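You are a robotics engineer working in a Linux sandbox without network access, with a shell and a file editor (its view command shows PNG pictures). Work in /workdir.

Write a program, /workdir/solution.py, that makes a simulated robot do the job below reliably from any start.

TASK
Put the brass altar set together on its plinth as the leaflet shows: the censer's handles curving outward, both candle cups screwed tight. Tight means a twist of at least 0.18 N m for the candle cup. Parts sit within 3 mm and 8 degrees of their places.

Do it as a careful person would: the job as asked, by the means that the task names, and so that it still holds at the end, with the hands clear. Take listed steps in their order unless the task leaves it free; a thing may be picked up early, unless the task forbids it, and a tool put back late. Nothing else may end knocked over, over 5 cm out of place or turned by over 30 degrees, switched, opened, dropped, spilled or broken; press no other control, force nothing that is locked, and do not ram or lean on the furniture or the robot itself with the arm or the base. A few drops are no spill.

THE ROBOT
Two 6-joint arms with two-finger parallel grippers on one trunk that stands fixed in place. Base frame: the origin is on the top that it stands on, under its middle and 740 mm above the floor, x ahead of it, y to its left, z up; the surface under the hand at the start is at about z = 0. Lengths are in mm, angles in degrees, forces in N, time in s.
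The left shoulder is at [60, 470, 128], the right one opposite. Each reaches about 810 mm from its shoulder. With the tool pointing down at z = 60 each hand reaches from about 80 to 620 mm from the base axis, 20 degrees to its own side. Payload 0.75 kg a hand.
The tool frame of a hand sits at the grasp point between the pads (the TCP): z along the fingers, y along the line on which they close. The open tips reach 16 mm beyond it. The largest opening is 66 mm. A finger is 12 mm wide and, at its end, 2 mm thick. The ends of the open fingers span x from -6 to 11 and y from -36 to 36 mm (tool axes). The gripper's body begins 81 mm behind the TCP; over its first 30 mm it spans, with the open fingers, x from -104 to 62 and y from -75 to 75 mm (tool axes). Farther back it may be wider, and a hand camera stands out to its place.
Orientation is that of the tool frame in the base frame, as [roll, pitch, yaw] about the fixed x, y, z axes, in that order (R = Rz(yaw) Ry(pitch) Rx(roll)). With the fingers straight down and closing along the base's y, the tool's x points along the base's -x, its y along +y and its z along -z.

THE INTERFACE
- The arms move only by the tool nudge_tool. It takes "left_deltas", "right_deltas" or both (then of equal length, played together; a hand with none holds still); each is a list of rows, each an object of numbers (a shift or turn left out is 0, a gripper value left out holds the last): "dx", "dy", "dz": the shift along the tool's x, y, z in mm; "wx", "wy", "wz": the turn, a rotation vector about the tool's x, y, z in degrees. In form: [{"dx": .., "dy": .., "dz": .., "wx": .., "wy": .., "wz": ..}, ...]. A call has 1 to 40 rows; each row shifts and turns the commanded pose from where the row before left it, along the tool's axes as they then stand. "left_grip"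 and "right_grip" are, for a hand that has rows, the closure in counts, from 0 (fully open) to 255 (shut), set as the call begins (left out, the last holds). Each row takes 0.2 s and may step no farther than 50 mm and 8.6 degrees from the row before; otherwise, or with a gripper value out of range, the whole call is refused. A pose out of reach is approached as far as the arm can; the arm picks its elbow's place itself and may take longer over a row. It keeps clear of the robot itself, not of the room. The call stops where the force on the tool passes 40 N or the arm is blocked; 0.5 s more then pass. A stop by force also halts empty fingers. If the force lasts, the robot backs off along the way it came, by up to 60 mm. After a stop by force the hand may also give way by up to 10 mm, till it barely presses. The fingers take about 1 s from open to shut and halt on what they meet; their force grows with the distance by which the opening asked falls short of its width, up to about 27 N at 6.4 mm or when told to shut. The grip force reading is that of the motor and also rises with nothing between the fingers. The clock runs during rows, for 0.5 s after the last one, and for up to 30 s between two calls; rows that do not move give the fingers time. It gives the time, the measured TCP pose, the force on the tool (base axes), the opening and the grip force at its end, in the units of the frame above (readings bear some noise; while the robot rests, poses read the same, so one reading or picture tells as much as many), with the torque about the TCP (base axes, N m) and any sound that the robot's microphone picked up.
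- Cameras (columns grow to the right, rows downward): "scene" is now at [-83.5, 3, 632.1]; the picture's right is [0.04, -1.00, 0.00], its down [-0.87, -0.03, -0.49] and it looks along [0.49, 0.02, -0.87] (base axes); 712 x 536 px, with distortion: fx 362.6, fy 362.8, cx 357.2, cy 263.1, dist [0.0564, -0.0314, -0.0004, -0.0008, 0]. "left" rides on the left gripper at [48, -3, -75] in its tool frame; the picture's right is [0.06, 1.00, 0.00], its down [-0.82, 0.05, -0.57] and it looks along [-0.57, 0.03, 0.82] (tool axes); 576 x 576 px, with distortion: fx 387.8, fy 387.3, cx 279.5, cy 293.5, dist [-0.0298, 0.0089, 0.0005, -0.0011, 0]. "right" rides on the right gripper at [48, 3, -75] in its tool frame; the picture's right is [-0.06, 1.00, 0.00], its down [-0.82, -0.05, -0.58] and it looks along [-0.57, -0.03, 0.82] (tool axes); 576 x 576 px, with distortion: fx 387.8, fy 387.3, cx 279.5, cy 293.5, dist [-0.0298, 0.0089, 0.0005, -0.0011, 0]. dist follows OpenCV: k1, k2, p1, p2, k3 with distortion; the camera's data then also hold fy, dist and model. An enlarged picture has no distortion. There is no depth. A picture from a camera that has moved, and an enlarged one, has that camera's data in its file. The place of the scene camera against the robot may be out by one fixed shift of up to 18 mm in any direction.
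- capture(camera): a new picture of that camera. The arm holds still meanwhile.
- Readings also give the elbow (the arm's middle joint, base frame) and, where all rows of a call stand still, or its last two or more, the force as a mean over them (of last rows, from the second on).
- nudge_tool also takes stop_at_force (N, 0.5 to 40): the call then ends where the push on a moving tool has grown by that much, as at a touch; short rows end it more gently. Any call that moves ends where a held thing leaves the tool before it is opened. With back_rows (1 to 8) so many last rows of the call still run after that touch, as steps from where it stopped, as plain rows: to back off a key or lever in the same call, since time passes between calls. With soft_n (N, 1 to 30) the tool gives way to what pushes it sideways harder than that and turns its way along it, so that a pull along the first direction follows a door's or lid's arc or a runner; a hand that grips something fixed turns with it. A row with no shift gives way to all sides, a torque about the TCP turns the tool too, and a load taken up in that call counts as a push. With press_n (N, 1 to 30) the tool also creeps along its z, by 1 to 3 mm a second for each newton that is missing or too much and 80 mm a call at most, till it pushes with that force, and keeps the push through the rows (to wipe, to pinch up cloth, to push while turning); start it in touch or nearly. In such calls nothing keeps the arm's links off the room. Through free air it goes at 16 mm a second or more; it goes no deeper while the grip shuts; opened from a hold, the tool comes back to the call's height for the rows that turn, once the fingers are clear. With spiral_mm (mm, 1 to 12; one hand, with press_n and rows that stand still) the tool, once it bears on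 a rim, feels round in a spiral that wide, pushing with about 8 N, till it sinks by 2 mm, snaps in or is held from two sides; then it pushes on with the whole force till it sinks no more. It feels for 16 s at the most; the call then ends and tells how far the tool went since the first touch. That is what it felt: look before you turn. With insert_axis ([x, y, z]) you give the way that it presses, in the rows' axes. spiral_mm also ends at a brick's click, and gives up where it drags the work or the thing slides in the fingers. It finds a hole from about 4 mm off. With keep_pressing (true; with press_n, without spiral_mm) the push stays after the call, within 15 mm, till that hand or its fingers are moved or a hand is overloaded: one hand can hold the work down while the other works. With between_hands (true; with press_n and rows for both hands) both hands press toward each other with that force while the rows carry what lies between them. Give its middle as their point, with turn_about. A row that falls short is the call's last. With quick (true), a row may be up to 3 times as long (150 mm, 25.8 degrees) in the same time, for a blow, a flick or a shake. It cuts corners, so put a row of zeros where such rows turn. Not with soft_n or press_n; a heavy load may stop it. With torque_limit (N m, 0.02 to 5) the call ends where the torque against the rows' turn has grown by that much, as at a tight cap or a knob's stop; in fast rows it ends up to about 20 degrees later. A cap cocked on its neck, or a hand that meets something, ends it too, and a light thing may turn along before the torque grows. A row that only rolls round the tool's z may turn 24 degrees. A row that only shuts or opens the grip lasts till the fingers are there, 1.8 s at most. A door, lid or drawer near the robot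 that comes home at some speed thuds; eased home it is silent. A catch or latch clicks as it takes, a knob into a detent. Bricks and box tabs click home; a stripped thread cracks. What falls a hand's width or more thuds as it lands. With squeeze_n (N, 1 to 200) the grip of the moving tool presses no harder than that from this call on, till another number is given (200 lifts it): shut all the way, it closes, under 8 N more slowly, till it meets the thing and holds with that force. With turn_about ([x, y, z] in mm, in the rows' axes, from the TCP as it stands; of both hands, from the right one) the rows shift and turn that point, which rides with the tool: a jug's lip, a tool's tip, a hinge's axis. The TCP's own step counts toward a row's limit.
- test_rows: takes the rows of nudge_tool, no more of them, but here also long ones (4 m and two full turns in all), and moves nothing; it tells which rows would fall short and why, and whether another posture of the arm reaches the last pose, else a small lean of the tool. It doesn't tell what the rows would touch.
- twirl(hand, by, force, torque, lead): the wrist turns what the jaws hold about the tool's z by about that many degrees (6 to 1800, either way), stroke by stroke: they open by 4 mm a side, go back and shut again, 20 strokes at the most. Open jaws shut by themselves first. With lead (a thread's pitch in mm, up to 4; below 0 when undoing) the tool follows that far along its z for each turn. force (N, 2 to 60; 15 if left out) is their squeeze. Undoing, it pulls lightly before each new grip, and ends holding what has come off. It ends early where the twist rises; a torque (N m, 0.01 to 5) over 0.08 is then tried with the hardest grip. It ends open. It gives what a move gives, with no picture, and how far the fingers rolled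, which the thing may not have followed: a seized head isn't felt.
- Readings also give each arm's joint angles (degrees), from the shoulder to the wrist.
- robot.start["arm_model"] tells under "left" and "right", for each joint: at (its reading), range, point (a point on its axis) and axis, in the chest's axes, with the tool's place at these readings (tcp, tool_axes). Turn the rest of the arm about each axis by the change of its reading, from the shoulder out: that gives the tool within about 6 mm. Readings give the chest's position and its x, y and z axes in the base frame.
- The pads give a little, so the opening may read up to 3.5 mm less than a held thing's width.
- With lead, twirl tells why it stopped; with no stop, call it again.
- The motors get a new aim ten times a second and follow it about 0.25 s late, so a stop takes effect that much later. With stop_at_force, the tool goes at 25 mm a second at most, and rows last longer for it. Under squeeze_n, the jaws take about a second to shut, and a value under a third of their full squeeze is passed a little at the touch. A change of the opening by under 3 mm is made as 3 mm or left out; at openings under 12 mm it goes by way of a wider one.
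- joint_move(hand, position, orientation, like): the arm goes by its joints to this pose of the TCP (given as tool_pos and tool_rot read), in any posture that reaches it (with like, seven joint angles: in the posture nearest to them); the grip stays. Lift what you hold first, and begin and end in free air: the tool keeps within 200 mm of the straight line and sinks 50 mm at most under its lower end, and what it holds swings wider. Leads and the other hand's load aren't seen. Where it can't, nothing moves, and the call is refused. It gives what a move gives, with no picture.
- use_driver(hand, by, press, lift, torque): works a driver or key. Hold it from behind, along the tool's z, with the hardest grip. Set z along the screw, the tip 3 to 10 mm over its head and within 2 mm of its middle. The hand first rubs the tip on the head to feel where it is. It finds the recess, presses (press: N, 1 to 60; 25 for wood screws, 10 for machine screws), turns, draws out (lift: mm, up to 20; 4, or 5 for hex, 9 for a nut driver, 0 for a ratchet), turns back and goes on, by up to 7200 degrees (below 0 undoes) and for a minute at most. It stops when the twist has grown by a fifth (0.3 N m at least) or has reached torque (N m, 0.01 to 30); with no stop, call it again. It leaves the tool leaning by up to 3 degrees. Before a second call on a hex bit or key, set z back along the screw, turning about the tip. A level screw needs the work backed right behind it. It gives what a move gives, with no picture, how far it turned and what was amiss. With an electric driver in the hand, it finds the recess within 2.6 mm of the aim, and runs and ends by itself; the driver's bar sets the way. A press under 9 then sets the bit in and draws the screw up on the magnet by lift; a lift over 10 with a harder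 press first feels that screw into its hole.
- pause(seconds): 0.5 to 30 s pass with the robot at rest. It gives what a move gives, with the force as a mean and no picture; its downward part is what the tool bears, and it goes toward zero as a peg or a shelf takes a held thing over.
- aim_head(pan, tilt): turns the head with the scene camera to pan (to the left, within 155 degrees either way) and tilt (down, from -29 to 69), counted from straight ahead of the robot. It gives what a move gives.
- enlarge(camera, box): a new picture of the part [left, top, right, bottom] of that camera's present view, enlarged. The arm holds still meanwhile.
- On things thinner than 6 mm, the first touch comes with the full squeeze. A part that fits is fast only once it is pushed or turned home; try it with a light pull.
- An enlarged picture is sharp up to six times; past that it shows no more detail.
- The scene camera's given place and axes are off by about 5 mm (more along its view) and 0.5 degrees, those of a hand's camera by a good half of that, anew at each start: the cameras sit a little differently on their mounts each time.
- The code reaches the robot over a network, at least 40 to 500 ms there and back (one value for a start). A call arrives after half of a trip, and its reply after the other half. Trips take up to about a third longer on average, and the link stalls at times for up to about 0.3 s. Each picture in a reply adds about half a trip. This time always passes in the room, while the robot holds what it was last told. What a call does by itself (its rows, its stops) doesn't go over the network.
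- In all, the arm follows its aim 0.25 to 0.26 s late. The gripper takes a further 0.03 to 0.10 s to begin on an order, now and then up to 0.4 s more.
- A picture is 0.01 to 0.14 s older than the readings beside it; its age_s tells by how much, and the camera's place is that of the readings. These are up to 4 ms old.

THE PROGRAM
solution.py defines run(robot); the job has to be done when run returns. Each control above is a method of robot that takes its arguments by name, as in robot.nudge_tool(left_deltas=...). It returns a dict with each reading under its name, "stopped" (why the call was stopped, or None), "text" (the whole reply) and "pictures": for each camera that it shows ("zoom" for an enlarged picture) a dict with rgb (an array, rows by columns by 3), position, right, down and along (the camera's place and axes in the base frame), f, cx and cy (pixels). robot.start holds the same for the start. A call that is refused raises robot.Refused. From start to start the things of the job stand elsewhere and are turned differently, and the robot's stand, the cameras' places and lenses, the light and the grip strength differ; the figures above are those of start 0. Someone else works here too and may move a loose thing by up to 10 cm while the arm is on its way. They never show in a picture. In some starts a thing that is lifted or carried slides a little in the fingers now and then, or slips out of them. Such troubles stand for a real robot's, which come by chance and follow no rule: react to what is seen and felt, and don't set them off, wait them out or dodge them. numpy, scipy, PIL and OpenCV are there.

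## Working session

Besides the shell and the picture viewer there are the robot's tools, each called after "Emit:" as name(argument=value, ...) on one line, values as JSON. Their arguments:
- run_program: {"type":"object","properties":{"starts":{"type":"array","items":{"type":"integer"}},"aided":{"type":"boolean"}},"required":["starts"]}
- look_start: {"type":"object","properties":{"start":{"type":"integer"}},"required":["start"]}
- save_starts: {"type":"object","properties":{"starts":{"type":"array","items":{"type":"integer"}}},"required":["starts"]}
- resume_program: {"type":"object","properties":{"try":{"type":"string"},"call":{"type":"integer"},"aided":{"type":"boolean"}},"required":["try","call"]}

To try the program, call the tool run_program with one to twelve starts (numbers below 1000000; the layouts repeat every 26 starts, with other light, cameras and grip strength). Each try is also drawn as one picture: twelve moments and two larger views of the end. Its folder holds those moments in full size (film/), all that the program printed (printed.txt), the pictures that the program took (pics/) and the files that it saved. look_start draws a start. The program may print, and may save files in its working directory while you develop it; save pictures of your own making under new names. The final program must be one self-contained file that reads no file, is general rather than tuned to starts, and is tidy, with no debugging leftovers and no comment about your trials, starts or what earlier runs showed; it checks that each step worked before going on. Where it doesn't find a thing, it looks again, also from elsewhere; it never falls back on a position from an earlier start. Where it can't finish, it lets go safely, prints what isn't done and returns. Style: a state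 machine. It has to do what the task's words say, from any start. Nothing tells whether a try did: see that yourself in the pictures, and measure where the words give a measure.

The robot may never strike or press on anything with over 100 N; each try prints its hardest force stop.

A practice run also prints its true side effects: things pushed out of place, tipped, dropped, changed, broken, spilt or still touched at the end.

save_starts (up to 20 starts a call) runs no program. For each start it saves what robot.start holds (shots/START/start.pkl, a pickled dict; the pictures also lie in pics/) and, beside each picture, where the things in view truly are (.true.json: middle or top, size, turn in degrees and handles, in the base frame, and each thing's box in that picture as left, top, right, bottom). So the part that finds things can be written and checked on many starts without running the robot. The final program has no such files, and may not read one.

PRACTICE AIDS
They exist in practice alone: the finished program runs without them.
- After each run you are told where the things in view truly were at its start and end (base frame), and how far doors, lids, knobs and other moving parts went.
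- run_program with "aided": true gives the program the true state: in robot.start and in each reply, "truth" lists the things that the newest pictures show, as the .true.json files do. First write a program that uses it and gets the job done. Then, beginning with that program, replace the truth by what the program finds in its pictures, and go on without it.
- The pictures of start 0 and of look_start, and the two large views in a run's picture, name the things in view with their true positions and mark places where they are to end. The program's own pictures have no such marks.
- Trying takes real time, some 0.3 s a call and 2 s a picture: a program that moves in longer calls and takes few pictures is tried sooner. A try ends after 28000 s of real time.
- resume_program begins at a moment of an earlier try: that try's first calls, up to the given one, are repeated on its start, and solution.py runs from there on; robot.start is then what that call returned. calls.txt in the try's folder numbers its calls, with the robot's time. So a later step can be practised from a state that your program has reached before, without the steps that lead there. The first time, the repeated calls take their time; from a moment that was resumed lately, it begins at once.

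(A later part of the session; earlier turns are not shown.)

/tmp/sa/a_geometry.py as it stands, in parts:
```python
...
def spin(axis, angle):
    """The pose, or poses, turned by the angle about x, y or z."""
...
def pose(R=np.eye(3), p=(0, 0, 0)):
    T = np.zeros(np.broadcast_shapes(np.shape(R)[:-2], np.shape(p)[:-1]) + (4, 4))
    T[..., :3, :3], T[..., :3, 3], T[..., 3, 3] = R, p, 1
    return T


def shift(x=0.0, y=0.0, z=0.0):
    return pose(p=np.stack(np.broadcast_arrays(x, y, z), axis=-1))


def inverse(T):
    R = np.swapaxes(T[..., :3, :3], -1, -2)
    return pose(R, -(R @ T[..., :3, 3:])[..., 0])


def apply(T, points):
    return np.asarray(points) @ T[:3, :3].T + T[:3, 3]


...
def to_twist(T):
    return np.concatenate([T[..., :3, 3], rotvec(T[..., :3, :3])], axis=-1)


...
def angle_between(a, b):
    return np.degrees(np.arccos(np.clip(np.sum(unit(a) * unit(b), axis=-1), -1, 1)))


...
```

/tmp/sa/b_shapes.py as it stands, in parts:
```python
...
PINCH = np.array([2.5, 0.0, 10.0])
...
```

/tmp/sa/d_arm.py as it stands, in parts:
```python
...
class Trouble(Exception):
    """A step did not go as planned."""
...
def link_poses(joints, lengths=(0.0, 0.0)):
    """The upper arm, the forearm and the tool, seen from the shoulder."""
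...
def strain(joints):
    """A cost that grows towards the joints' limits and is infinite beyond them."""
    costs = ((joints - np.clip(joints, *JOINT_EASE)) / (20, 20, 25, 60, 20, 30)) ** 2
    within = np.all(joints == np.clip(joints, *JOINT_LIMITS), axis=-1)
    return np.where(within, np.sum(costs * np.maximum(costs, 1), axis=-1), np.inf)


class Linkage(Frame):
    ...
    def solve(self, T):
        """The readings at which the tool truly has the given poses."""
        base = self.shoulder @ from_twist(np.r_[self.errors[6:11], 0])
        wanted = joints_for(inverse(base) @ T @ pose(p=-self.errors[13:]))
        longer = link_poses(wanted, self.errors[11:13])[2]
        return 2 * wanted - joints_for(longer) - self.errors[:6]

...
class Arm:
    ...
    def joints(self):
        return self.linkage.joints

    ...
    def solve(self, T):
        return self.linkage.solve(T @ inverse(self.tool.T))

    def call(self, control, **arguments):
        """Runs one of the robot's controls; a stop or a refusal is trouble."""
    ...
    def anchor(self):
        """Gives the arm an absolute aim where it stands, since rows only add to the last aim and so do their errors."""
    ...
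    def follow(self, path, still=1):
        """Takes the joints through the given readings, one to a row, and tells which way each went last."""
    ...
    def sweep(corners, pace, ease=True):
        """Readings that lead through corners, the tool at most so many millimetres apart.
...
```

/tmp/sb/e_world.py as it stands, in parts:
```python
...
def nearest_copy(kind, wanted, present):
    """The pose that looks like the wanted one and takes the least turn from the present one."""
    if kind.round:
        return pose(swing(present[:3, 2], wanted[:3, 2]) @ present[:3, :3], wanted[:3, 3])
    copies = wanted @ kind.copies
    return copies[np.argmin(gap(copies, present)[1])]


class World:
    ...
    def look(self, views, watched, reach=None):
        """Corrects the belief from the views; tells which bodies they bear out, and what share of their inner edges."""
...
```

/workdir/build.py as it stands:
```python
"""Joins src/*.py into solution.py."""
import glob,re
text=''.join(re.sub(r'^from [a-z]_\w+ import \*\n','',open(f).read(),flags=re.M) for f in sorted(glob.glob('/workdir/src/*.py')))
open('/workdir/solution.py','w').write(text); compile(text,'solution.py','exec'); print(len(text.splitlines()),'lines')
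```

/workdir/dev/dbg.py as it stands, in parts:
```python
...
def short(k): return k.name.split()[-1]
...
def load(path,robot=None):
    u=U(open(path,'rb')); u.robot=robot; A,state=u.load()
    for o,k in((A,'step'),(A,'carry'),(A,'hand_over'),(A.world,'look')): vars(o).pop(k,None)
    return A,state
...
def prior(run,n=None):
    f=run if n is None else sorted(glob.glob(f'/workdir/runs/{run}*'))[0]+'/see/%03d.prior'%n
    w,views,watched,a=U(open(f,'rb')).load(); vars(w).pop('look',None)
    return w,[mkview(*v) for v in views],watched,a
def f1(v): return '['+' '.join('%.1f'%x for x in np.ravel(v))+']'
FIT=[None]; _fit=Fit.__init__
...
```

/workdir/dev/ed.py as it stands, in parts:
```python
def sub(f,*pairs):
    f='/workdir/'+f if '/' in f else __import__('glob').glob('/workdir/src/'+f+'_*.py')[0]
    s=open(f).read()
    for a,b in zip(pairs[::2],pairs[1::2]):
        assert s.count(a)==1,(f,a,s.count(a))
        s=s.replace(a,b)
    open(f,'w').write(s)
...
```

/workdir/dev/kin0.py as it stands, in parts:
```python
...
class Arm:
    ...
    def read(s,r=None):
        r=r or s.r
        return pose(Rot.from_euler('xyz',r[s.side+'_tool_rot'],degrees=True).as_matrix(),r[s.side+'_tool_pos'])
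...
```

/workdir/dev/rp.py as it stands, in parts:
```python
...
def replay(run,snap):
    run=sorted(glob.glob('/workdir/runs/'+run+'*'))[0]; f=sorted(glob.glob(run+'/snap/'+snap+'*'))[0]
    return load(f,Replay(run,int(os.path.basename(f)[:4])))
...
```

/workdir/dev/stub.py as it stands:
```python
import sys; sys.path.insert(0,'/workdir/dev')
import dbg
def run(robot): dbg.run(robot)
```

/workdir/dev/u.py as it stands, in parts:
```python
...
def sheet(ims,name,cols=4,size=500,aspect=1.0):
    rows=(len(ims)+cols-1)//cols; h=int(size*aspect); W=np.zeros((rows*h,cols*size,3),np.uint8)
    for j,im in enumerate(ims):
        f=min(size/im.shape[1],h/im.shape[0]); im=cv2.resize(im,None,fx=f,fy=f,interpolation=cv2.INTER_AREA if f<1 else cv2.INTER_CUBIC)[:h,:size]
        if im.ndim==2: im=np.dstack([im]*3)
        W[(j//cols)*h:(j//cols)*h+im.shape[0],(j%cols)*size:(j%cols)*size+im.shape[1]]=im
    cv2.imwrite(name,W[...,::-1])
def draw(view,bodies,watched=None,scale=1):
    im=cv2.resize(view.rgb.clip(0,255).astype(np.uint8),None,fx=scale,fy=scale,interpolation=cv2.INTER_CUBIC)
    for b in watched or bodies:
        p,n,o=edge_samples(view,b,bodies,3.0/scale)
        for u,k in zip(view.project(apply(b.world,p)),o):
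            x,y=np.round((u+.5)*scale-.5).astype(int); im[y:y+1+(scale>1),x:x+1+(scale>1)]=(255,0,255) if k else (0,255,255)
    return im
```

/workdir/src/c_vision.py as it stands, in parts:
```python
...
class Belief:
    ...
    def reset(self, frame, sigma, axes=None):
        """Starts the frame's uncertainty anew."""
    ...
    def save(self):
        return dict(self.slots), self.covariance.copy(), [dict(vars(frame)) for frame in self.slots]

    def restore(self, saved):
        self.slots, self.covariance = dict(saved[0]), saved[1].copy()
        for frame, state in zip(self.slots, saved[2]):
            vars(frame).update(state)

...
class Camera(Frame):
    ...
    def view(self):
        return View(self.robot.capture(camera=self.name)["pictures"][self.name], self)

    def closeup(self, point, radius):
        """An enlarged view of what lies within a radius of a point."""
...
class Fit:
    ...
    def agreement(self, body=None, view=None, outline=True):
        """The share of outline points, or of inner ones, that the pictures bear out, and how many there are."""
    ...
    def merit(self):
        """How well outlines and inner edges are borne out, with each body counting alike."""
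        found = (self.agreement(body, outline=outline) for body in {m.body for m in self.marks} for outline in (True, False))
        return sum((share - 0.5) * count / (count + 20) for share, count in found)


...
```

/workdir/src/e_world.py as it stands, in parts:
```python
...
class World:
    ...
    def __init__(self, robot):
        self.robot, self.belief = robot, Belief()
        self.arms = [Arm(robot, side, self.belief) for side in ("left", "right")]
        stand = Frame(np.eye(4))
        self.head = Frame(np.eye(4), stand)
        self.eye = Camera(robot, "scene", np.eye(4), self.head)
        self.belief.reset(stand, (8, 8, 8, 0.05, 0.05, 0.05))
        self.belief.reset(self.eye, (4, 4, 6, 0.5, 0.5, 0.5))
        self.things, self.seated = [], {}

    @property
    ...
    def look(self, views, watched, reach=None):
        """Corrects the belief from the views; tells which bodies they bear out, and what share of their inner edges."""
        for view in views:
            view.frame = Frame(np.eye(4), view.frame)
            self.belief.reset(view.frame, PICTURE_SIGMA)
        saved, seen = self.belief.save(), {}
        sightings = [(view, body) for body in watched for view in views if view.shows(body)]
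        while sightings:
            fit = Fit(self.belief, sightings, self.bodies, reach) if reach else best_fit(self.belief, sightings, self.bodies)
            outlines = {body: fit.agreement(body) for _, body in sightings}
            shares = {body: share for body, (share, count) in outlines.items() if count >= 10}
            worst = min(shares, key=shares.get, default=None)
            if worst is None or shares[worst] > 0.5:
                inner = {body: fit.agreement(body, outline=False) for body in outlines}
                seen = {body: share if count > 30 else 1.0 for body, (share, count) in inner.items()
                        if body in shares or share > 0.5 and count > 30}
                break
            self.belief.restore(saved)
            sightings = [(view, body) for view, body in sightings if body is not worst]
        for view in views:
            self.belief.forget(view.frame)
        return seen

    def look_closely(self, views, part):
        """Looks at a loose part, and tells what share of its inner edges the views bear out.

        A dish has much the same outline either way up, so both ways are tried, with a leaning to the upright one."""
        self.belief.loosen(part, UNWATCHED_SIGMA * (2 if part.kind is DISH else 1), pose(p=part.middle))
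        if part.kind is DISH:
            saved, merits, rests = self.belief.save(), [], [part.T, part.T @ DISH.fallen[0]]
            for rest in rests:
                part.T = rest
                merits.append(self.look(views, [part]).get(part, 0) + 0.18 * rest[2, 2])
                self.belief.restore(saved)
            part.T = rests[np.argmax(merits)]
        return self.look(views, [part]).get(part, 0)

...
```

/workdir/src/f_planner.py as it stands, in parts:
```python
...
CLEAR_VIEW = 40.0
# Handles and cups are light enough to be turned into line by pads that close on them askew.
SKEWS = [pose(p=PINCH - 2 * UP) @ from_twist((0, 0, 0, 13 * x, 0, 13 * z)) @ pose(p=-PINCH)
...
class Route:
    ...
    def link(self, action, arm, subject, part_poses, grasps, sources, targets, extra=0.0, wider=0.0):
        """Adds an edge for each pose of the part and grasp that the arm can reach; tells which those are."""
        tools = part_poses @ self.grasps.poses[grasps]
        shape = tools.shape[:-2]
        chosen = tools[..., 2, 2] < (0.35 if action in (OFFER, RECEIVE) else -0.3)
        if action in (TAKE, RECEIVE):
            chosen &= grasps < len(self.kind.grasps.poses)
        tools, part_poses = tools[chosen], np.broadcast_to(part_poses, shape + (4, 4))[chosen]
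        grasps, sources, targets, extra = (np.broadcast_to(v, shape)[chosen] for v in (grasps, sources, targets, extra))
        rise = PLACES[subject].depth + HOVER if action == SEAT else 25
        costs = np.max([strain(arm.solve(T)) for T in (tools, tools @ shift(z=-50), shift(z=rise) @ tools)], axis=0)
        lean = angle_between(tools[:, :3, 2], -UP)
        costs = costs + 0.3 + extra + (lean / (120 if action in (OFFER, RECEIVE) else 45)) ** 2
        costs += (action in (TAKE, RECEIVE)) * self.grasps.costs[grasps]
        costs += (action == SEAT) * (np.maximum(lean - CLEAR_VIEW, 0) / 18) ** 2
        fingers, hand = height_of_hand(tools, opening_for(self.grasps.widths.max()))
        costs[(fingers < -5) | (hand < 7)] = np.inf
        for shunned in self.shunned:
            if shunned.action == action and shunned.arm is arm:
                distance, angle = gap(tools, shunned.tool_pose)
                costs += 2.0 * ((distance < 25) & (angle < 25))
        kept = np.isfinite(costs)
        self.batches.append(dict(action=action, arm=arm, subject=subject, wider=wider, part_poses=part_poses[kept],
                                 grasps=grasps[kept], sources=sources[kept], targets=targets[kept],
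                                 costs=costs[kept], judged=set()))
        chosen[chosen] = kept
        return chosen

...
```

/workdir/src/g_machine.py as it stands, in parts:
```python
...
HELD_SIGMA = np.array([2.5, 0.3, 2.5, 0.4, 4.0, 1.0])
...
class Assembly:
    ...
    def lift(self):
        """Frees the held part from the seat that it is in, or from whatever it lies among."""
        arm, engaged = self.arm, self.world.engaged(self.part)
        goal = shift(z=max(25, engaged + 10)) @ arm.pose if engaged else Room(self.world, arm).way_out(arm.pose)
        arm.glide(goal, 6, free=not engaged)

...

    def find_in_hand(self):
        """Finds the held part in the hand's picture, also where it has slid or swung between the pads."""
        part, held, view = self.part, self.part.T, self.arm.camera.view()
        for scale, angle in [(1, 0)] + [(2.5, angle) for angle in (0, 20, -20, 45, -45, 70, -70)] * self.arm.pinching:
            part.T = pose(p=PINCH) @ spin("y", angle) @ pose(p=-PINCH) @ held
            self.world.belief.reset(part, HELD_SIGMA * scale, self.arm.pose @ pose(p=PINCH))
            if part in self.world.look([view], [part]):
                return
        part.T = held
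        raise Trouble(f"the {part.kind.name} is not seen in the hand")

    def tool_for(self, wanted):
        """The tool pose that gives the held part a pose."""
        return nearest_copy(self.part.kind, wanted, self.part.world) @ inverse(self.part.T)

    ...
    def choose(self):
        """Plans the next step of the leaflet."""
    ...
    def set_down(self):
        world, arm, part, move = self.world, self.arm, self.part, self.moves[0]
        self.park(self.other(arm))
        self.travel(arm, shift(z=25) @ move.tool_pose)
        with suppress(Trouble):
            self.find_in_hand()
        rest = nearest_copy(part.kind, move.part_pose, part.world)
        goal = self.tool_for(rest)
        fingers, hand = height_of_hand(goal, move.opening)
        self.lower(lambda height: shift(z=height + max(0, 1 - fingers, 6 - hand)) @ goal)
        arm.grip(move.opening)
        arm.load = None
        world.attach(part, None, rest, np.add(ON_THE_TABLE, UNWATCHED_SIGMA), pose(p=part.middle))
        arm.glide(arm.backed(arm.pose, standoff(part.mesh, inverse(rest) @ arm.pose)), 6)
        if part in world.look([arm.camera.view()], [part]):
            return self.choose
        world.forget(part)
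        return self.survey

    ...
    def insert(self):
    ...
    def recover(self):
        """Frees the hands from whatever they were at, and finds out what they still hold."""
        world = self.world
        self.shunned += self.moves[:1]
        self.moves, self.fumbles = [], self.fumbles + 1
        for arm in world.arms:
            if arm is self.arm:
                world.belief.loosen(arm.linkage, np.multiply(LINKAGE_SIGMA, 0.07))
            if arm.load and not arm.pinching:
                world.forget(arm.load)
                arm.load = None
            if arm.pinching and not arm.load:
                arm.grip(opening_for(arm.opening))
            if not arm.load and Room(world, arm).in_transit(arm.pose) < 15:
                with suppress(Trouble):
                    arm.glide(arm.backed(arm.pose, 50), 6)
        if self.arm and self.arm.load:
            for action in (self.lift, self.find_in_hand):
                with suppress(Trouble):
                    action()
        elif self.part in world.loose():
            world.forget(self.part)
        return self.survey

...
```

```bash
cd /workdir/dev; cat > t114.py <<'E'
"""t114.py RUN look [views]: in-hand hypotheses on a recorded look"""
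from dbg import *
ims=[]
for n,sel in ((a.split(':')[0],a.split(':')[1]) for a in sys.argv[2:]):
  for angle in range(-105,106,15):
    w,views,watched,a=prior(sys.argv[1],int(n)); views=[views[int(i)] for i in sel]
    arm=next(a for a in w.arms if a.load); part=arm.load; held=part.T
    part.T=pose(p=PINCH)@spin('y',angle)@pose(p=-PINCH)@held
    w.belief.reset(part,HELD_SIGMA*2.5,arm.pose@pose(p=PINCH))
    t=time.time(); ok=w.look(views,[part]); f=FIT[0]
    if part in ok:
        print(n,sel,angle,'inner %.2f'%ok[part],'out %.2f %d'%f.agreement(part),f1(to_twist(pose(p=-PINCH)@part.T@inverse(held)@pose(p=PINCH))),'%.1fs'%(time.time()-t))
        ims.append(draw(views[0],w.bodies,[part]))
sheet(ims[:8],'/tmp/x.png',4,400,.8)
E
python t114.py 032*164 19:0 19:012 21:0 30:0
```

```text
19 012 -60 inner 0.70 out 0.91 342 [-40.9 0.0 10.1 0.0 -57.8 -0.2] 0.5s
19 012 -45 inner 0.70 out 0.91 342 [-40.9 0.0 10.1 0.0 -57.8 -0.2] 0.5s
21 0 30 inner 0.26 out 0.76 17 [-15.1 0.2 -12.2 -5.4 -21.5 2.1] 0.2s
```

```bash
cd /workdir/dev; cat > t115.py <<'E'
"""t115.py MODE RUNS: in-hand search with a displaced prior on first align looks"""
from dbg import *
import re,collections
mode=sys.argv[1]; rng=np.random.default_rng(0); res=collections.defaultdict(list)
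def search(w,arm,part,views,mode):
    held=part.T; pinch=arm.pose@pose(p=PINCH)
    w.belief.reset(part,HELD_SIGMA,pinch)
    if part in w.look(views[:1],[part]): return 'quick'
    if mode=='old':
        for angle in (0,20,-20,45,-45,70,-70):
            part.T=pose(p=PINCH)@spin('y',angle)@pose(p=-PINCH)@held; w.belief.reset(part,HELD_SIGMA*2.5,pinch)
            if part in w.look(views[:1],[part]): return 'wide'
        return None
    slides=np.arange(0,max(1,part.mesh.high[2]-apply(inverse(held),PINCH)[2]-10),30)
    saved=w.belief.save(); best=(0,None)
    for slide,angle in itertools.product(slides,(0,22,-22,45,-45,68,-68,90,-90)):
        part.T=pose(p=PINCH)@spin('y',angle)@pose(p=-PINCH)@held@shift(z=-slide); w.belief.reset(part,HELD_SIGMA*2.5,pinch)
        seen=w.look(views[:2],[part])
        if part in seen:
            if mode=='first': return 'wide'
            m=FIT[0].merit()+1
            if mode=='inner': m=seen[part]+.01
            if m>best[0]: best=(m,w.belief.save())
        w.belief.restore(saved)
    if best[1] is None: return None
    w.belief.restore(best[1]); return 'wide'
for pat in sys.argv[2:]:
  for run in sorted(glob.glob('/workdir/runs/'+pat+'*')):
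    txt=open(run+'/trace.txt').read()
    for n in re.findall(r'\] carry [^\n]*\n\[[^\n]*\] align \n   look (\d+) ',txt):
        w,views,watched,a=prior(os.path.basename(run),int(n)); arm=next(a for a in w.arms if a.load); part=arm.load
        if part not in w.look(views,watched): continue
        true=part.T; angle=rng.uniform(20,85)*rng.choice([-1,1]); slide=rng.uniform(0,40) if part.kind is FOOT else rng.uniform(0,8)
        part.T=pose(p=PINCH)@spin('y',angle)@pose(p=-PINCH)@true@shift(z=slide)
        if part.kind is FOOT:
            h=apply(inverse(part.T),PINCH)[2]
        t=time.time(); r=search(w,arm,part,views,mode); t=time.time()-t
        T=nearest_copy(part.kind,true,part.T); d,ang=np.linalg.norm(apply(T,part.mesh.middle)-apply(part.T,part.mesh.middle)),gap(T,part.T)[1]
        res[short(part.kind)].append((r,d<4 and ang<8,t))
for k,v in res.items():
    c=collections.Counter((r,ok) if r else None for r,ok,t in v); print(mode,k,dict(c),'%.1fs'%np.mean([t for *_,t in v]))
E
export OMP_NUM_THREADS=1 OPENBLAS_NUM_THREADS=1
(python t115.py old 032*15[4-9] > /tmp/a1 2>&1; python t115.py first 032*15[4-9] >/tmp/a2 2>&1) & python t115.py best 032*15[4-9] >/tmp/a3 2>&1; wait; cat /tmp/a1 /tmp/a2 /tmp/a3
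```

```text
old foot {('wide', np.True_): 4, ('wide', np.False_): 8} 0.9s
old stand {('wide', np.True_): 4, ('quick', np.True_): 1, ('wide', np.False_): 1} 0.8s
old bowl {('wide', np.True_): 4, ('wide', np.False_): 2} 1.5s
old lid {('wide', np.False_): 3, ('wide', np.True_): 2, ('quick', np.False_): 1} 0.9s
old handle {('quick', np.True_): 1, ('quick', np.False_): 9, ('wide', np.False_): 5, ('wide', np.True_): 1} 0.2s
old stem {('wide', np.True_): 4, ('quick', np.False_): 3, ('quick', np.True_): 1, ('wide', np.False_): 4} 0.6s
old dish {('quick', np.False_): 6, ('wide', np.False_): 5, ('wide', np.True_): 1} 0.4s
old cup {('wide', np.False_): 1, ('quick', np.False_): 12, ('wide', np.True_): 1} 0.2s
first foot {('wide', np.True_): 10, ('wide', np.False_): 2} 1.9s
first stand {('wide', np.True_): 4, ('quick', np.True_): 1, ('wide', np.False_): 1} 1.3s
first bowl {('wide', np.True_): 6} 2.5s
first lid {('wide', np.True_): 4, ('wide', np.False_): 1, ('quick', np.False_): 1} 1.3s
first handle {('quick', np.True_): 1, ('quick', np.False_): 9, ('wide', np.False_): 2, ('wide', np.True_): 4} 0.4s
first stem {('wide', np.True_): 7, ('quick', np.False_): 3, ('quick', np.True_): 1, ('wide', np.False_): 1} 0.8s
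first dish {('quick', np.False_): 6, ('wide', np.False_): 5, ('wide', np.True_): 1} 0.4s
first cup {('wide', np.False_): 2, ('quick', np.False_): 12} 0.2s
best foot {('wide', np.False_): 1, ('wide', np.True_): 11} 8.2s
best stand {('wide', np.True_): 5, ('quick', np.True_): 1} 2.7s
best bowl {('wide', np.True_): 6} 4.1s
best lid {('wide', np.True_): 5, ('quick', np.False_): 1} 2.7s
best handle {('quick', np.True_): 1, ('quick', np.False_): 9, ('wide', np.True_): 6} 0.9s
best stem {('wide', np.True_): 7, ('quick', np.False_): 3, ('quick', np.True_): 1, ('wide', np.False_): 1} 1.8s
best dish {('quick', np.False_): 6, ('wide', np.True_): 6} 1.6s
best cup {('wide', np.True_): 2, ('quick', np.False_): 12} 0.4s
```

```bash
cd /workdir/dev; python - <<'E'
s=open('t115.py').read()
s=s.replace("if part in w.look(views[:1],[part]): return 'quick'\n    if mode=='old'","if mode!='only' and part in w.look(views[:2 if mode=='two' else 1],[part]): return 'quick'\n    if mode=='old'")
s=s.replace("angle=rng.uniform(20,85)*rng.choice([-1,1]);","angle=(rng.uniform(20,85) if not os.environ.get('SMALL') else rng.uniform(0,10))*rng.choice([-1,1]);")
s=s.replace("if part.kind is FOOT else rng.uniform(0,8)","if part.kind is FOOT and not os.environ.get('SMALL') else rng.uniform(0,4)")
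open('t115.py','w').write(s)
E
export OMP_NUM_THREADS=1 OPENBLAS_NUM_THREADS=1
(python t115.py only 032*15[4-9] > /tmp/a1 2>&1; SMALL=1 python t115.py best 032*15[4-9] >/tmp/a4 2>&1; SMALL=1 python t115.py two 032*15[4-9] >/tmp/a5 2>&1) & (python t115.py two 032*15[4-9] >/tmp/a2 2>&1;  SMALL=1 python t115.py only 032*15[4-9] >/tmp/a3 2>&1); wait; cat /tmp/a1 /tmp/a2; echo SMALL; cat /tmp/a3 /tmp/a4 /tmp/a5 | sed 's/np.//g'
```

```text
Still running in the background as job /tmp/bash_jobs.1000/03d527b1f1ae (pid 16673).
```

```bash
sed 's/np\.//g' /tmp/bash_jobs.1000/03d527b1f1ae/stdout
```

```text
only foot {('wide', False_): 1, ('wide', True_): 11} 7.7s
only stand {('wide', True_): 6} 2.9s
only bowl {('wide', True_): 6} 3.7s
only lid {('wide', True_): 6} 3.1s
only handle {('wide', True_): 16} 2.0s
only stem {('wide', True_): 11, ('wide', False_): 1} 2.3s
only dish {('wide', True_): 12} 2.9s
only cup {('wide', True_): 14} 2.2s
two foot {('wide', False_): 1, ('wide', True_): 11} 8.2s
two stand {('wide', True_): 4, ('quick', False_): 1, ('quick', True_): 1} 2.2s
two bowl {('wide', True_): 6} 4.0s
two lid {('wide', True_): 3, ('quick', True_): 2, ('quick', False_): 1} 1.8s
two handle {('quick', True_): 1, ('wide', True_): 14, ('quick', False_): 1} 2.0s
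two stem {('wide', True_): 8, ('quick', False_): 2, ('quick', True_): 1, ('wide', False_): 1} 2.1s
two dish {('quick', False_): 2, ('wide', True_): 9, ('quick', True_): 1} 2.5s
two cup {('quick', False_): 12, ('wide', True_): 2} 0.5s
SMALL
only foot {('wide', True_): 12} 5.5s
only stand {('wide', True_): 6} 3.7s
only bowl {('wide', True_): 6} 4.8s
only lid {('wide', True_): 6} 3.6s
only handle {('wide', True_): 16} 2.0s
only stem {('wide', True_): 12} 2.3s
only dish {('wide', True_): 12} 2.8s
only cup {('wide', True_): 14} 2.2s
best foot {('quick', True_): 10, ('quick', False_): 2} 0.2s
best stand {('quick', True_): 6} 0.3s
best bowl {('quick', True_): 5, ('wide', True_): 1} 0.9s
best lid {('quick', True_): 6} 0.2s
best handle {('quick', True_): 13, ('quick', False_): 1, ('wide', True_): 2} 0.4s
best stem {('quick', True_): 12} 0.2s
best dish {('quick', False_): 2, ('quick', True_): 10} 0.3s
best cup {('quick', True_): 14} 0.1s
two foot {('quick', True_): 11, ('quick', False_): 1} 0.3s
two stand {('quick', True_): 6} 0.3s
two bowl {('quick', True_): 5, ('wide', True_): 1} 1.0s
two lid {('quick', True_): 6} 0.3s
two handle {('quick', True_): 16} 0.2s
two stem {('quick', True_): 12} 0.2s
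two dish {('quick', True_): 12} 0.3s
two cup {('quick', True_): 14} 0.2s
```

```bash
cd /workdir/dev; cat > t116.py <<'E'
"""merit of the first hypothesis, for true and false fits"""
from dbg import *
import re,collections
rng=np.random.default_rng(0); res=collections.defaultdict(list)
for pat in sys.argv[1:]:
  for run in sorted(glob.glob('/workdir/runs/'+pat+'*')):
    txt=open(run+'/trace.txt').read()
    for n in re.findall(r'\] carry [^\n]*\n\[[^\n]*\] align \n   look (\d+) ',txt):
        w,views,watched,a=prior(os.path.basename(run),int(n)); arm=next(a for a in w.arms if a.load); part=arm.load
        if part not in w.look(views,watched): continue
        true=part.T; saved=w.belief.save()
        for angle in (rng.uniform(-5,5),rng.uniform(20,85),-rng.uniform(20,85),rng.uniform(-30,30)):
            part.T=pose(p=PINCH)@spin('y',angle)@pose(p=-PINCH)@true@shift(z=rng.uniform(0,3))
            w.belief.reset(part,HELD_SIGMA*2.5,arm.pose@pose(p=PINCH))
            if part in w.look(views[:2],[part]):
                T=nearest_copy(part.kind,true,part.T); d,ang=np.linalg.norm(apply(T,part.mesh.middle)-apply(part.T,part.mesh.middle)),gap(T,part.T)[1]
                res[short(part.kind),bool(d<4 and ang<8)].append(FIT[0].merit())
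            w.belief.restore(saved)
for k in sorted(res): print(k,len(res[k]),np.percentile(res[k],[0,10,50,90,100]).round(2))
E
export OMP_NUM_THREADS=1 OPENBLAS_NUM_THREADS=1
python t116.py 032*15[4-9] > /tmp/a1 2>&1 & python t116.py 032*16[0-5] >/tmp/a2 2>&1; wait; cat /tmp/a1; echo; cat /tmp/a2
```

```text
('bowl', True) 8 [0.28 0.51 0.64 0.67 0.69]
('cup', False) 23 [-0.17 -0.1   0.06  0.17  0.45]
('cup', True) 25 [0.41 0.47 0.67 0.8  0.81]
('dish', False) 15 [-0.24 -0.16  0.02  0.34  0.38]
('dish', True) 24 [0.09 0.27 0.75 0.85 0.9 ]
('foot', False) 4 [-0.2  -0.19 -0.15 -0.07 -0.05]
('foot', True) 22 [0.14 0.33 0.6  0.65 0.66]
('handle', False) 2 [-0.05 -0.05 -0.03 -0.02 -0.01]
('handle', True) 30 [0.3  0.48 0.57 0.67 0.7 ]
('lid', False) 1 [-0.07 -0.07 -0.07 -0.07 -0.07]
('lid', True) 14 [0.62 0.65 0.74 0.79 0.8 ]
('stand', False) 2 [0.17 0.19 0.29 0.39 0.41]
('stand', True) 12 [-0.02  0.72  0.84  0.87  0.88]
('stem', True) 25 [0.68 0.71 0.74 0.83 0.86]

('bowl', True) 11 [0.42 0.54 0.6  0.64 0.64]
('cup', False) 21 [-0.16 -0.05  0.13  0.44  0.59]
('cup', True) 22 [0.29 0.62 0.72 0.77 0.79]
('dish', False) 6 [-0.14 -0.13  0.13  0.33  0.38]
('dish', True) 22 [0.64 0.7  0.78 0.85 0.9 ]
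('foot', False) 7 [-0.23 -0.22 -0.18  0.09  0.23]
('foot', True) 20 [0.11 0.28 0.58 0.62 0.64]
('handle', False) 3 [-0.07 -0.06 -0.03  0.03  0.05]
('handle', True) 19 [0.47 0.48 0.55 0.71 0.74]
('lid', True) 13 [0.72 0.73 0.79 0.83 0.84]
('stand', False) 1 [0.39 0.39 0.39 0.39 0.39]
('stand', True) 12 [0.74 0.75 0.82 0.85 0.85]
('stem', False) 2 [-0.21 -0.19 -0.12 -0.04 -0.02]
('stem', True) 21 [0.71 0.74 0.79 0.82 0.83]
```

```bash
cd /workdir/dev; cat ed.py; grep -n "def save" -A12 ../src/c_vision.py; cat > /tmp/e.py <<'E'
import sys; sys.path.insert(0,'/workdir/dev')
from ed import *
sub('e','''        self.things, self.seated = [], {}
''','''        self.things, self.seated, self.merit = [], {}, 0.0
''','''                        if body in shares or share > 0.5 and count > 30}
''','''                        if body in shares or share > 0.5 and count > 30}
                self.merit = fit.merit()
''','''    def look_closely(self, views, part):
''','''    def look_among(self, views, part, starts, axes):
        """Fits a part from one pose and doubt after another until it fits well, and tells whether it was seen.

        The best fit is kept, with a leaning to the first."""
        before, fits = self.belief.save(), []
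        for number, (part.T, sigma) in enumerate(starts):
            self.belief.reset(part, sigma, axes)
            if part in self.look(views, [part]):
                if self.merit > 0.5:
                    return True
                fits.append((self.merit + 0.15 * (number == 0), self.belief.save()))
            self.belief.restore(before)
        self.belief.restore(max(fits, key=lambda pair: pair[0], default=(0, before))[1])
        return bool(fits)

    def look_closely(self, views, part):
''')
s=open('/workdir/src/g_machine.py').read()
a=s.index('    def find_in_hand'); b=s.index('    def tool_for')
s=s[:a]+'''    def find_in_hand(self):
        """Finds the held part from two sides, also where it has slid or swung between the pads."""
        world, arm, part = self.world, self.arm, self.part
        views = [arm.camera.view(), world.eye.closeup(part.middle, part.mesh.radius + 45)]
        slides = np.arange(0, max(1, part.mesh.high[2] - apply(inverse(part.T), PINCH)[2] - 10), 30)
        slipped = [pose(p=PINCH) @ spin("y", angle) @ pose(p=-PINCH) @ part.T @ shift(z=-slide)
                   for slide in slides for angle in (0, 22, -22, 45, -45, 68, -68, 90, -90) if arm.pinching]
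        starts = [(part.T, HELD_SIGMA)] + [(T, HELD_SIGMA * 2.5) for T in slipped]
        if not world.look_among(views, part, starts, arm.pose @ pose(p=PINCH)):
            raise Trouble(f"the {part.kind.name} is not seen in the hand")

'''+s[b:]
open('/workdir/src/g_machine.py','w').write(s)
sub('g','''            for action in (self.lift, self.find_in_hand):
                with suppress(Trouble):
                    action()
''','''            with suppress(Trouble):
                self.lift()
            try:
                self.find_in_hand()
            except Trouble:
                self.fumbles += 1
''')
E
python /tmp/e.py
```

```text
def sub(f,*pairs):
    f='/workdir/'+f if '/' in f else __import__('glob').glob('/workdir/src/'+f+'_*.py')[0]
    s=open(f).read()
    for a,b in zip(pairs[::2],pairs[1::2]):
        assert s.count(a)==1,(f,a,s.count(a))
        s=s.replace(a,b)
    open(f,'w').write(s)
def between(f,a,b,new):
    f='/workdir/'+f if '/' in f else __import__('glob').glob('/workdir/src/'+f+'_*.py')[0]
    s=open(f).read(); assert s.count(a)==1,(a,s.count(a)); i=s.index(a); j=s.index(b,i) if b else len(s)
    open(f,'w').write(s[:i]+new+s[j:])
81:    def save(self):
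82-        return dict(self.slots), self.covariance.copy(), [dict(vars(frame)) for frame in self.slots]
83-
84-    def restore(self, saved):
85-        self.slots, self.covariance = dict(saved[0]), saved[1].copy()
86-        for frame, state in zip(self.slots, saved[2]):
87-            vars(frame).update(state)
88-
89-    def levers(self, body, camera, points, slopes):
90-        """How the unknowns move points of a body, relative to a camera, along the given directions."""
91-        J = np.zeros((len(points), len(self.covariance)))
92-        carrying, viewing = body.chain(), camera.chain()
93-        for frame in set(carrying) ^ set(viewing):
```

```bash
cd /workdir/dev; python - <<'E'
from ed import *
sub('e','''        for number, (part.T, sigma) in enumerate(starts):
            self.belief.reset(part, sigma, axes)
''','''        for number, (T, sigma) in enumerate(starts):
            part.T = T
            self.belief.reset(part, sigma, axes)
''')
E
ls ../runs/032*163/snap | grep -E "^02[0-3]"| tr '\n' ' '; ls ../runs | tail -3; sed -n 218,226p ../runs/032*163/calls.txt | cut -c1-160
cat > ../solution.py <<'E'
import sys; sys.path.insert(0,'/workdir/dev')
import dbg, numpy as np
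from dbg import *
def hook(A):
    arm=A.arm; out=sys.__stdout__
    def show(tag): print(tag,'J',f1(arm.joints),'lead',f1(arm.aim-arm.joints),'F',f1(arm.reply['left_force']),'z %.0f'%arm.pose[2,3],file=sys.stdout)
    def raw(aims):
        poses=link_poses(np.array([arm.aim]+list(aims)))[2]
        rows=[dict(zip(("dx","dy","dz","wx","wy","wz"),r)) for r in to_twist(inverse(poses[:-1])@poses[1:]).tolist()]
        arm.call('nudge_tool',left_deltas=rows); arm.aim=aims[-1]
    arm.anchor(); J0=arm.joints.copy(); show('start')
    for elbow in (-0.8,0,0.5):
        try:
            for k in range(9):
                aim=arm.aim.copy(); aim[1]-=0.7; aim[2]=arm.joints[2]+elbow; raw([aim]); show(f'e{elbow} {k}')
        except Trouble as e: print(e); arm.anchor()
        try: arm.follow(arm.sweep([arm.joints,J0-(0,.5,0,0,0,0)],15)); arm.anchor(); show('back')
        except Trouble as e: print(e); arm.anchor()
    T=arm.shoulder@link_poses(J0+(0,-25,25,0,0,0))[2]
    try:
        arm.call("joint_move", hand='left', position=T[:3, 3].tolist(), like=arm.reply["left_joint angles"],orientation=Rotation.from_matrix(T[:3, :3]).as_euler("xyz", degrees=True).tolist())
    except Trouble as e: print(e)
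    show('jm')
    raise SystemExit
def run(robot): dbg.run(robot,snap='032*163/snap/0222_carry*',hook=hook,quiet=45)
E
```

```text
0200_release.pkl 0205_choose.pkl 0205_reach.pkl 0211_grasp.pkl 0222_carry.pkl 0222_decide.pkl 0223_recover.pkl 0226_survey.pkl 0227_recover.pkl 0230_survey.pkl 0231_recover.pkl 0234_survey.pkl 0235_recover.pkl 0238_survey.pkl 0239_recover.pkl 032_start163
032_start164
032_start165
218 399.7 s nudge_tool
219 401.1 s nudge_tool
220 403.2 s nudge_tool
221 405.3 s nudge_tool
222 405.8 s capture
223 408.3 s nudge_tool
224 409.5 s joint_move
225 411.8 s nudge_tool
226 412.2 s capture
```

Emit:
resume_program(try="032_start163", call=222)

```text
start 163: the program ran to its end; ended at 433 s after 21 calls; force stops 4, the hardest at 40 N; side effects: brass bowl is still touched; picture: runs/033_start163/film.png
truly, at the start (base frame, mm): altar plinth middle [292.0, 133.0, 15.0], turned -83.0 degrees; censer stand middle [92.0, 171.0, 19.0], turned 62.0 degrees; censer bowl middle [117.0, -227.0, 36.0], turned -100.0 degrees; censer lid middle [461.0, 415.0, 31.0], turned -146.0 degrees; censer handle middle [417.0, -124.0, 6.0], turned -14.0 degrees; candlestick foot middle [306.0, 458.0, 55.0], turned 164.0 degrees; candlestick stem middle [135.0, 268.0, 28.0], turned -77.0 degrees; drip dish middle [-16.0, 269.0, 8.0], turned -87.0 degrees; censer handle middle [159.0, -36.0, 6.0], turned 25.0 degrees; candlestick foot middle [274.0, -158.0, 55.0], turned -49.0 degrees; candlestick stem middle [564.0, -226.0, 28.0], turned 151.0 degrees; drip dish middle [448.0, -224.0, 8.0], turned 179.0 degrees; candle cup middle [205.0, 416.0, 13.0], turned -130.0 degrees; candle cup middle [102.0, -107.0, 13.0], turned -40.0 degrees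; handle block middle [365.0, -180.0, 12.0], turned -90.0 degrees; altar set leaflet middle [549.0, 100.0, 133.0], turned -90.0 degrees
truly, at the end (base frame, mm): altar plinth middle [292.0, 133.0, 15.0], turned -83.0 degrees; censer stand middle [292.0, 132.0, 43.0], turned -83.0 degrees; censer bowl middle [115.0, -195.0, 37.0], turned -101.0 degrees; censer lid middle [461.0, 415.0, 31.0], turned -146.0 degrees; censer handle middle [417.0, -124.0, 6.0], turned -14.0 degrees; candlestick foot middle [276.0, 266.0, 79.0], turned 97.0 degrees; candlestick stem middle [135.0, 268.0, 28.0], turned -77.0 degrees; drip dish middle [-16.0, 269.0, 8.0], turned -87.0 degrees; censer handle middle [159.0, -36.0, 6.0], turned 25.0 degrees; candlestick foot middle [308.0, -1.0, 79.0], turned 7.0 degrees; candlestick stem middle [564.0, -226.0, 28.0], turned 151.0 degrees; drip dish middle [448.0, -224.0, 8.0], turned 179.0 degrees; candle cup middle [205.0, 416.0, 13.0], turned -130.0 degrees; candle cup middle [102.0, -107.0, 13.0], turned -40.0 degrees; handle block middle [365.0, -180.0, 12.0], turned -90.0 degrees

start J [-81.2 52.0 43.0 -18.1 47.4 23.2] lead [0.1 -3.8 -1.2 -0.2 0.2 -0.1] F [3.2 -18.2 -8.4] z 83
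e-0.8 0 J [-81.2 51.9 42.6 -17.9 48.2 23.0] lead [0.1 -4.4 -0.4 -0.3 -0.6 0.1] F [-0.3 1.3 -12.9] z 86
e-0.8 1 J [-81.2 51.8 42.5 -17.9 48.2 23.3] lead [0.1 -5.1 -0.7 -0.3 -0.5 -0.2] F [2.4 -19.0 -11.6] z 87
the left arm was stopped: stopped in row 1 (left hand): the force on the tool passed its limit at 40 N (the readings are from after the stop); the commanded pos
back J [-81.3 51.6 42.8 -18.1 47.5 23.3] lead [-0.1 -3.6 -0.9 -0.2 -0.4 -0.1] F [2.3 -5.4 -8.1] z 89
e0 0 J [-81.3 51.7 43.5 -18.0 47.3 23.3] lead [-0.1 -4.3 -0.7 -0.3 -0.2 -0.1] F [6.9 -36.6 -5.1] z 83
e0 1 J [-81.3 51.7 43.6 -18.0 47.2 23.2] lead [-0.1 -5.0 -0.1 -0.3 -0.1 -0.0] F [5.5 -35.8 -7.9] z 83
e0 2 J [-81.3 51.7 43.5 -18.2 47.8 23.2] lead [-0.1 -5.7 0.1 -0.1 -0.7 0.0] F [6.4 -37.7 -8.2] z 83
the left arm was stopped: stopped in row 1 (left hand): the force on the tool passed its limit at 40 N (the readings are from after the stop); the commanded pos
back J [-81.3 51.6 42.3 -17.9 47.8 22.8] lead [0.1 -3.5 -0.3 -0.3 -0.7 0.3] F [-1.8 9.9 -10.4] z 93
e0.5 0 J [-81.3 51.5 42.6 -18.0 47.8 22.9] lead [0.1 -4.2 0.1 -0.3 -0.7 0.2] F [4.9 -32.2 -4.3] z 91
e0.5 1 J [-81.3 51.5 43.0 -18.0 47.8 23.1] lead [0.1 -4.9 0.1 -0.2 -0.7 0.0] F [7.0 -35.9 -6.2] z 88
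the left arm was stopped: stopped in row 1 (left hand): the force on the tool passed its limit at 40 N (the readings are from after the stop); the commanded pos
back J [-81.3 52.3 42.9 -18.3 47.0 23.3] lead [0.1 -1.5 -1.0 -0.1 0.1 -0.2] F [-0.2 -0.8 -2.0] z 81
the left arm was stopped: stopped (left hand): the force on the tool passed its limit at 40 N (the readings are from after the stop); the commanded pose is now 
jm J [-81.3 47.2 52.7 -18.0 47.2 23.5] lead [0.1 3.6 -10.8 -0.3 -0.1 -0.4] F [-3.9 25.8 -5.8] z 71
```

```bash
cd /workdir/dev; cat > t117.py <<'E'
"""takes with a stretched arm, and the stops that followed"""
from dbg import *
import re
rows=[]
for run in sorted(glob.glob('/workdir/runs/0[23]*')):
    if not os.path.exists(run+'/log.pkl') or not os.path.exists(run+'/trace.txt'): continue
    L=pickle.load(open(run+'/log.pkl','rb')); txt=open(run+'/trace.txt').read()
    if not txt.startswith('[0 '): continue
    for m in re.finditer(r'look \d+ \S+ (\w+):\S* \n\[(\d+) [^\n]*\] decide \n\[\d+ [^\n]*\] (carry|set_down) \w+ ?:(\w)',txt):
        kind,n,_,s=m.groups(); n=int(n); s={'l':'left','r':'right'}[s]
        k=max(i for i in range(n) if s+'_joint angles' in L[i][2]); J=L[k][2][s+'_joint angles']
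        stop=any(L[i][2].get('stopped') for i in range(k,min(n+2,len(L))))
        rows.append((kind,J[3],J[1],stop,os.path.basename(run),n))
for kind in sorted({r[0] for r in rows}):
    R=sorted(r for r in rows if r[0]==kind)
    print(kind,len(R),' '.join('%.0f/%.0f%s'%(r[1],r[2],'STOP'*r[3]) for r in R if r[1]<62 or r[3]))
E
python t117.py
```

```text
bowl 76 42/52STOP 43/52STOP 51/45 51/45 52/44 54/44 60/40 62/34 62/37 91/20STOP
cup 121 51/47 55/49 60/44 71/36STOP 115/15STOP 128/6STOP
dish 123 52/50 62/41
foot 137 56/43 58/41
handle 134 46/50 48/51 49/48 50/49 52/49 52/47 52/48 55/45 60/37
lid 68 60/40 61/39 61/40 108/10STOP
stand 68 54/45 55/46 57/43 93/21STOP 110/10STOP 118/5STOP
stem 133 29/59 40/52 41/54 44/49 50/47 61/43 62/40 62/41 62/41 90/25STOP 101/16STOP
```

```bash
cd /workdir/dev; python - <<'E'
from ed import *
sub('f','''        costs = np.max([strain(arm.solve(T)) for T in (tools, tools @ shift(z=-50), shift(z=rise) @ tools)], axis=0)
        lean = angle_between(tools[:, :3, 2], -UP)
        costs = costs + 0.3 + extra + (lean / (120 if action in (OFFER, RECEIVE) else 45)) ** 2
''','''        joints = arm.solve(np.array([tools, tools @ shift(z=-50), shift(z=rise) @ tools]))
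        lean = angle_between(tools[:, :3, 2], -UP)
        costs = strain(joints).max(0) + 0.3 + extra + (lean / (120 if action in (OFFER, RECEIVE) else 45)) ** 2
        costs += (self.kind in HEAVY) * (np.maximum(STRETCHED_ELBOW - joints[0, :, 2], 0) / 4) ** 2
''','''# Handles and cups are light enough''','''# An arm that is stretched farther than this cannot lift a heavy part without passing the force limit.
HEAVY, STRETCHED_ELBOW = (STAND, BOWL, LID), 53.0
# Handles and cups are light enough''')
E
cat > t118.py <<'E'
from rp import *
A,state=replay(sys.argv[1],sys.argv[2]); print(state, A.choose())
for m in A.moves: print(m.action,m.arm.side,f1(m.tool_pose[:3,3]),f1(m.arm.solve(m.tool_pose)))
E
python t118.py 032*163 0205_choose; python t117.py | head -1; grep -l "STOP" /dev/null; ls -d ../runs/0[23]*start{7,33,59,85,111,137,163} 2>/dev/null
```

```text
choose <bound method Assembly.reach of <g_machine.Assembly object at 0x7f0444369550>>
take right [122.9 -229.0 68.3] [72.7 -24.1 149.2 6.3 36.0 -9.1]
set down right [115.0 133.9 68.3] [83.0 40.4 61.6 5.1 59.1 -7.3]
take left [115.0 132.5 68.0] [-80.9 4.7 116.2 -3.0 58.0 7.3]
seat left [294.4 132.2 118.5] [-55.2 12.3 95.1 -3.2 71.4 25.9]
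bowl 76 42/52STOP 43/52STOP 51/45 51/45 52/44 54/44 60/40 62/34 62/37 91/20STOP
../runs/020_start59
../runs/029_start137
../runs/032_start163
../runs/033_start163
```

```bash
cd /workdir; python build.py && python dev/lint.py x; cp -r src old/src_034; cp dev/stub.py solution.py
```

```text
2425 lines
undefined set()
no attr set()
unused [] []
long []
```

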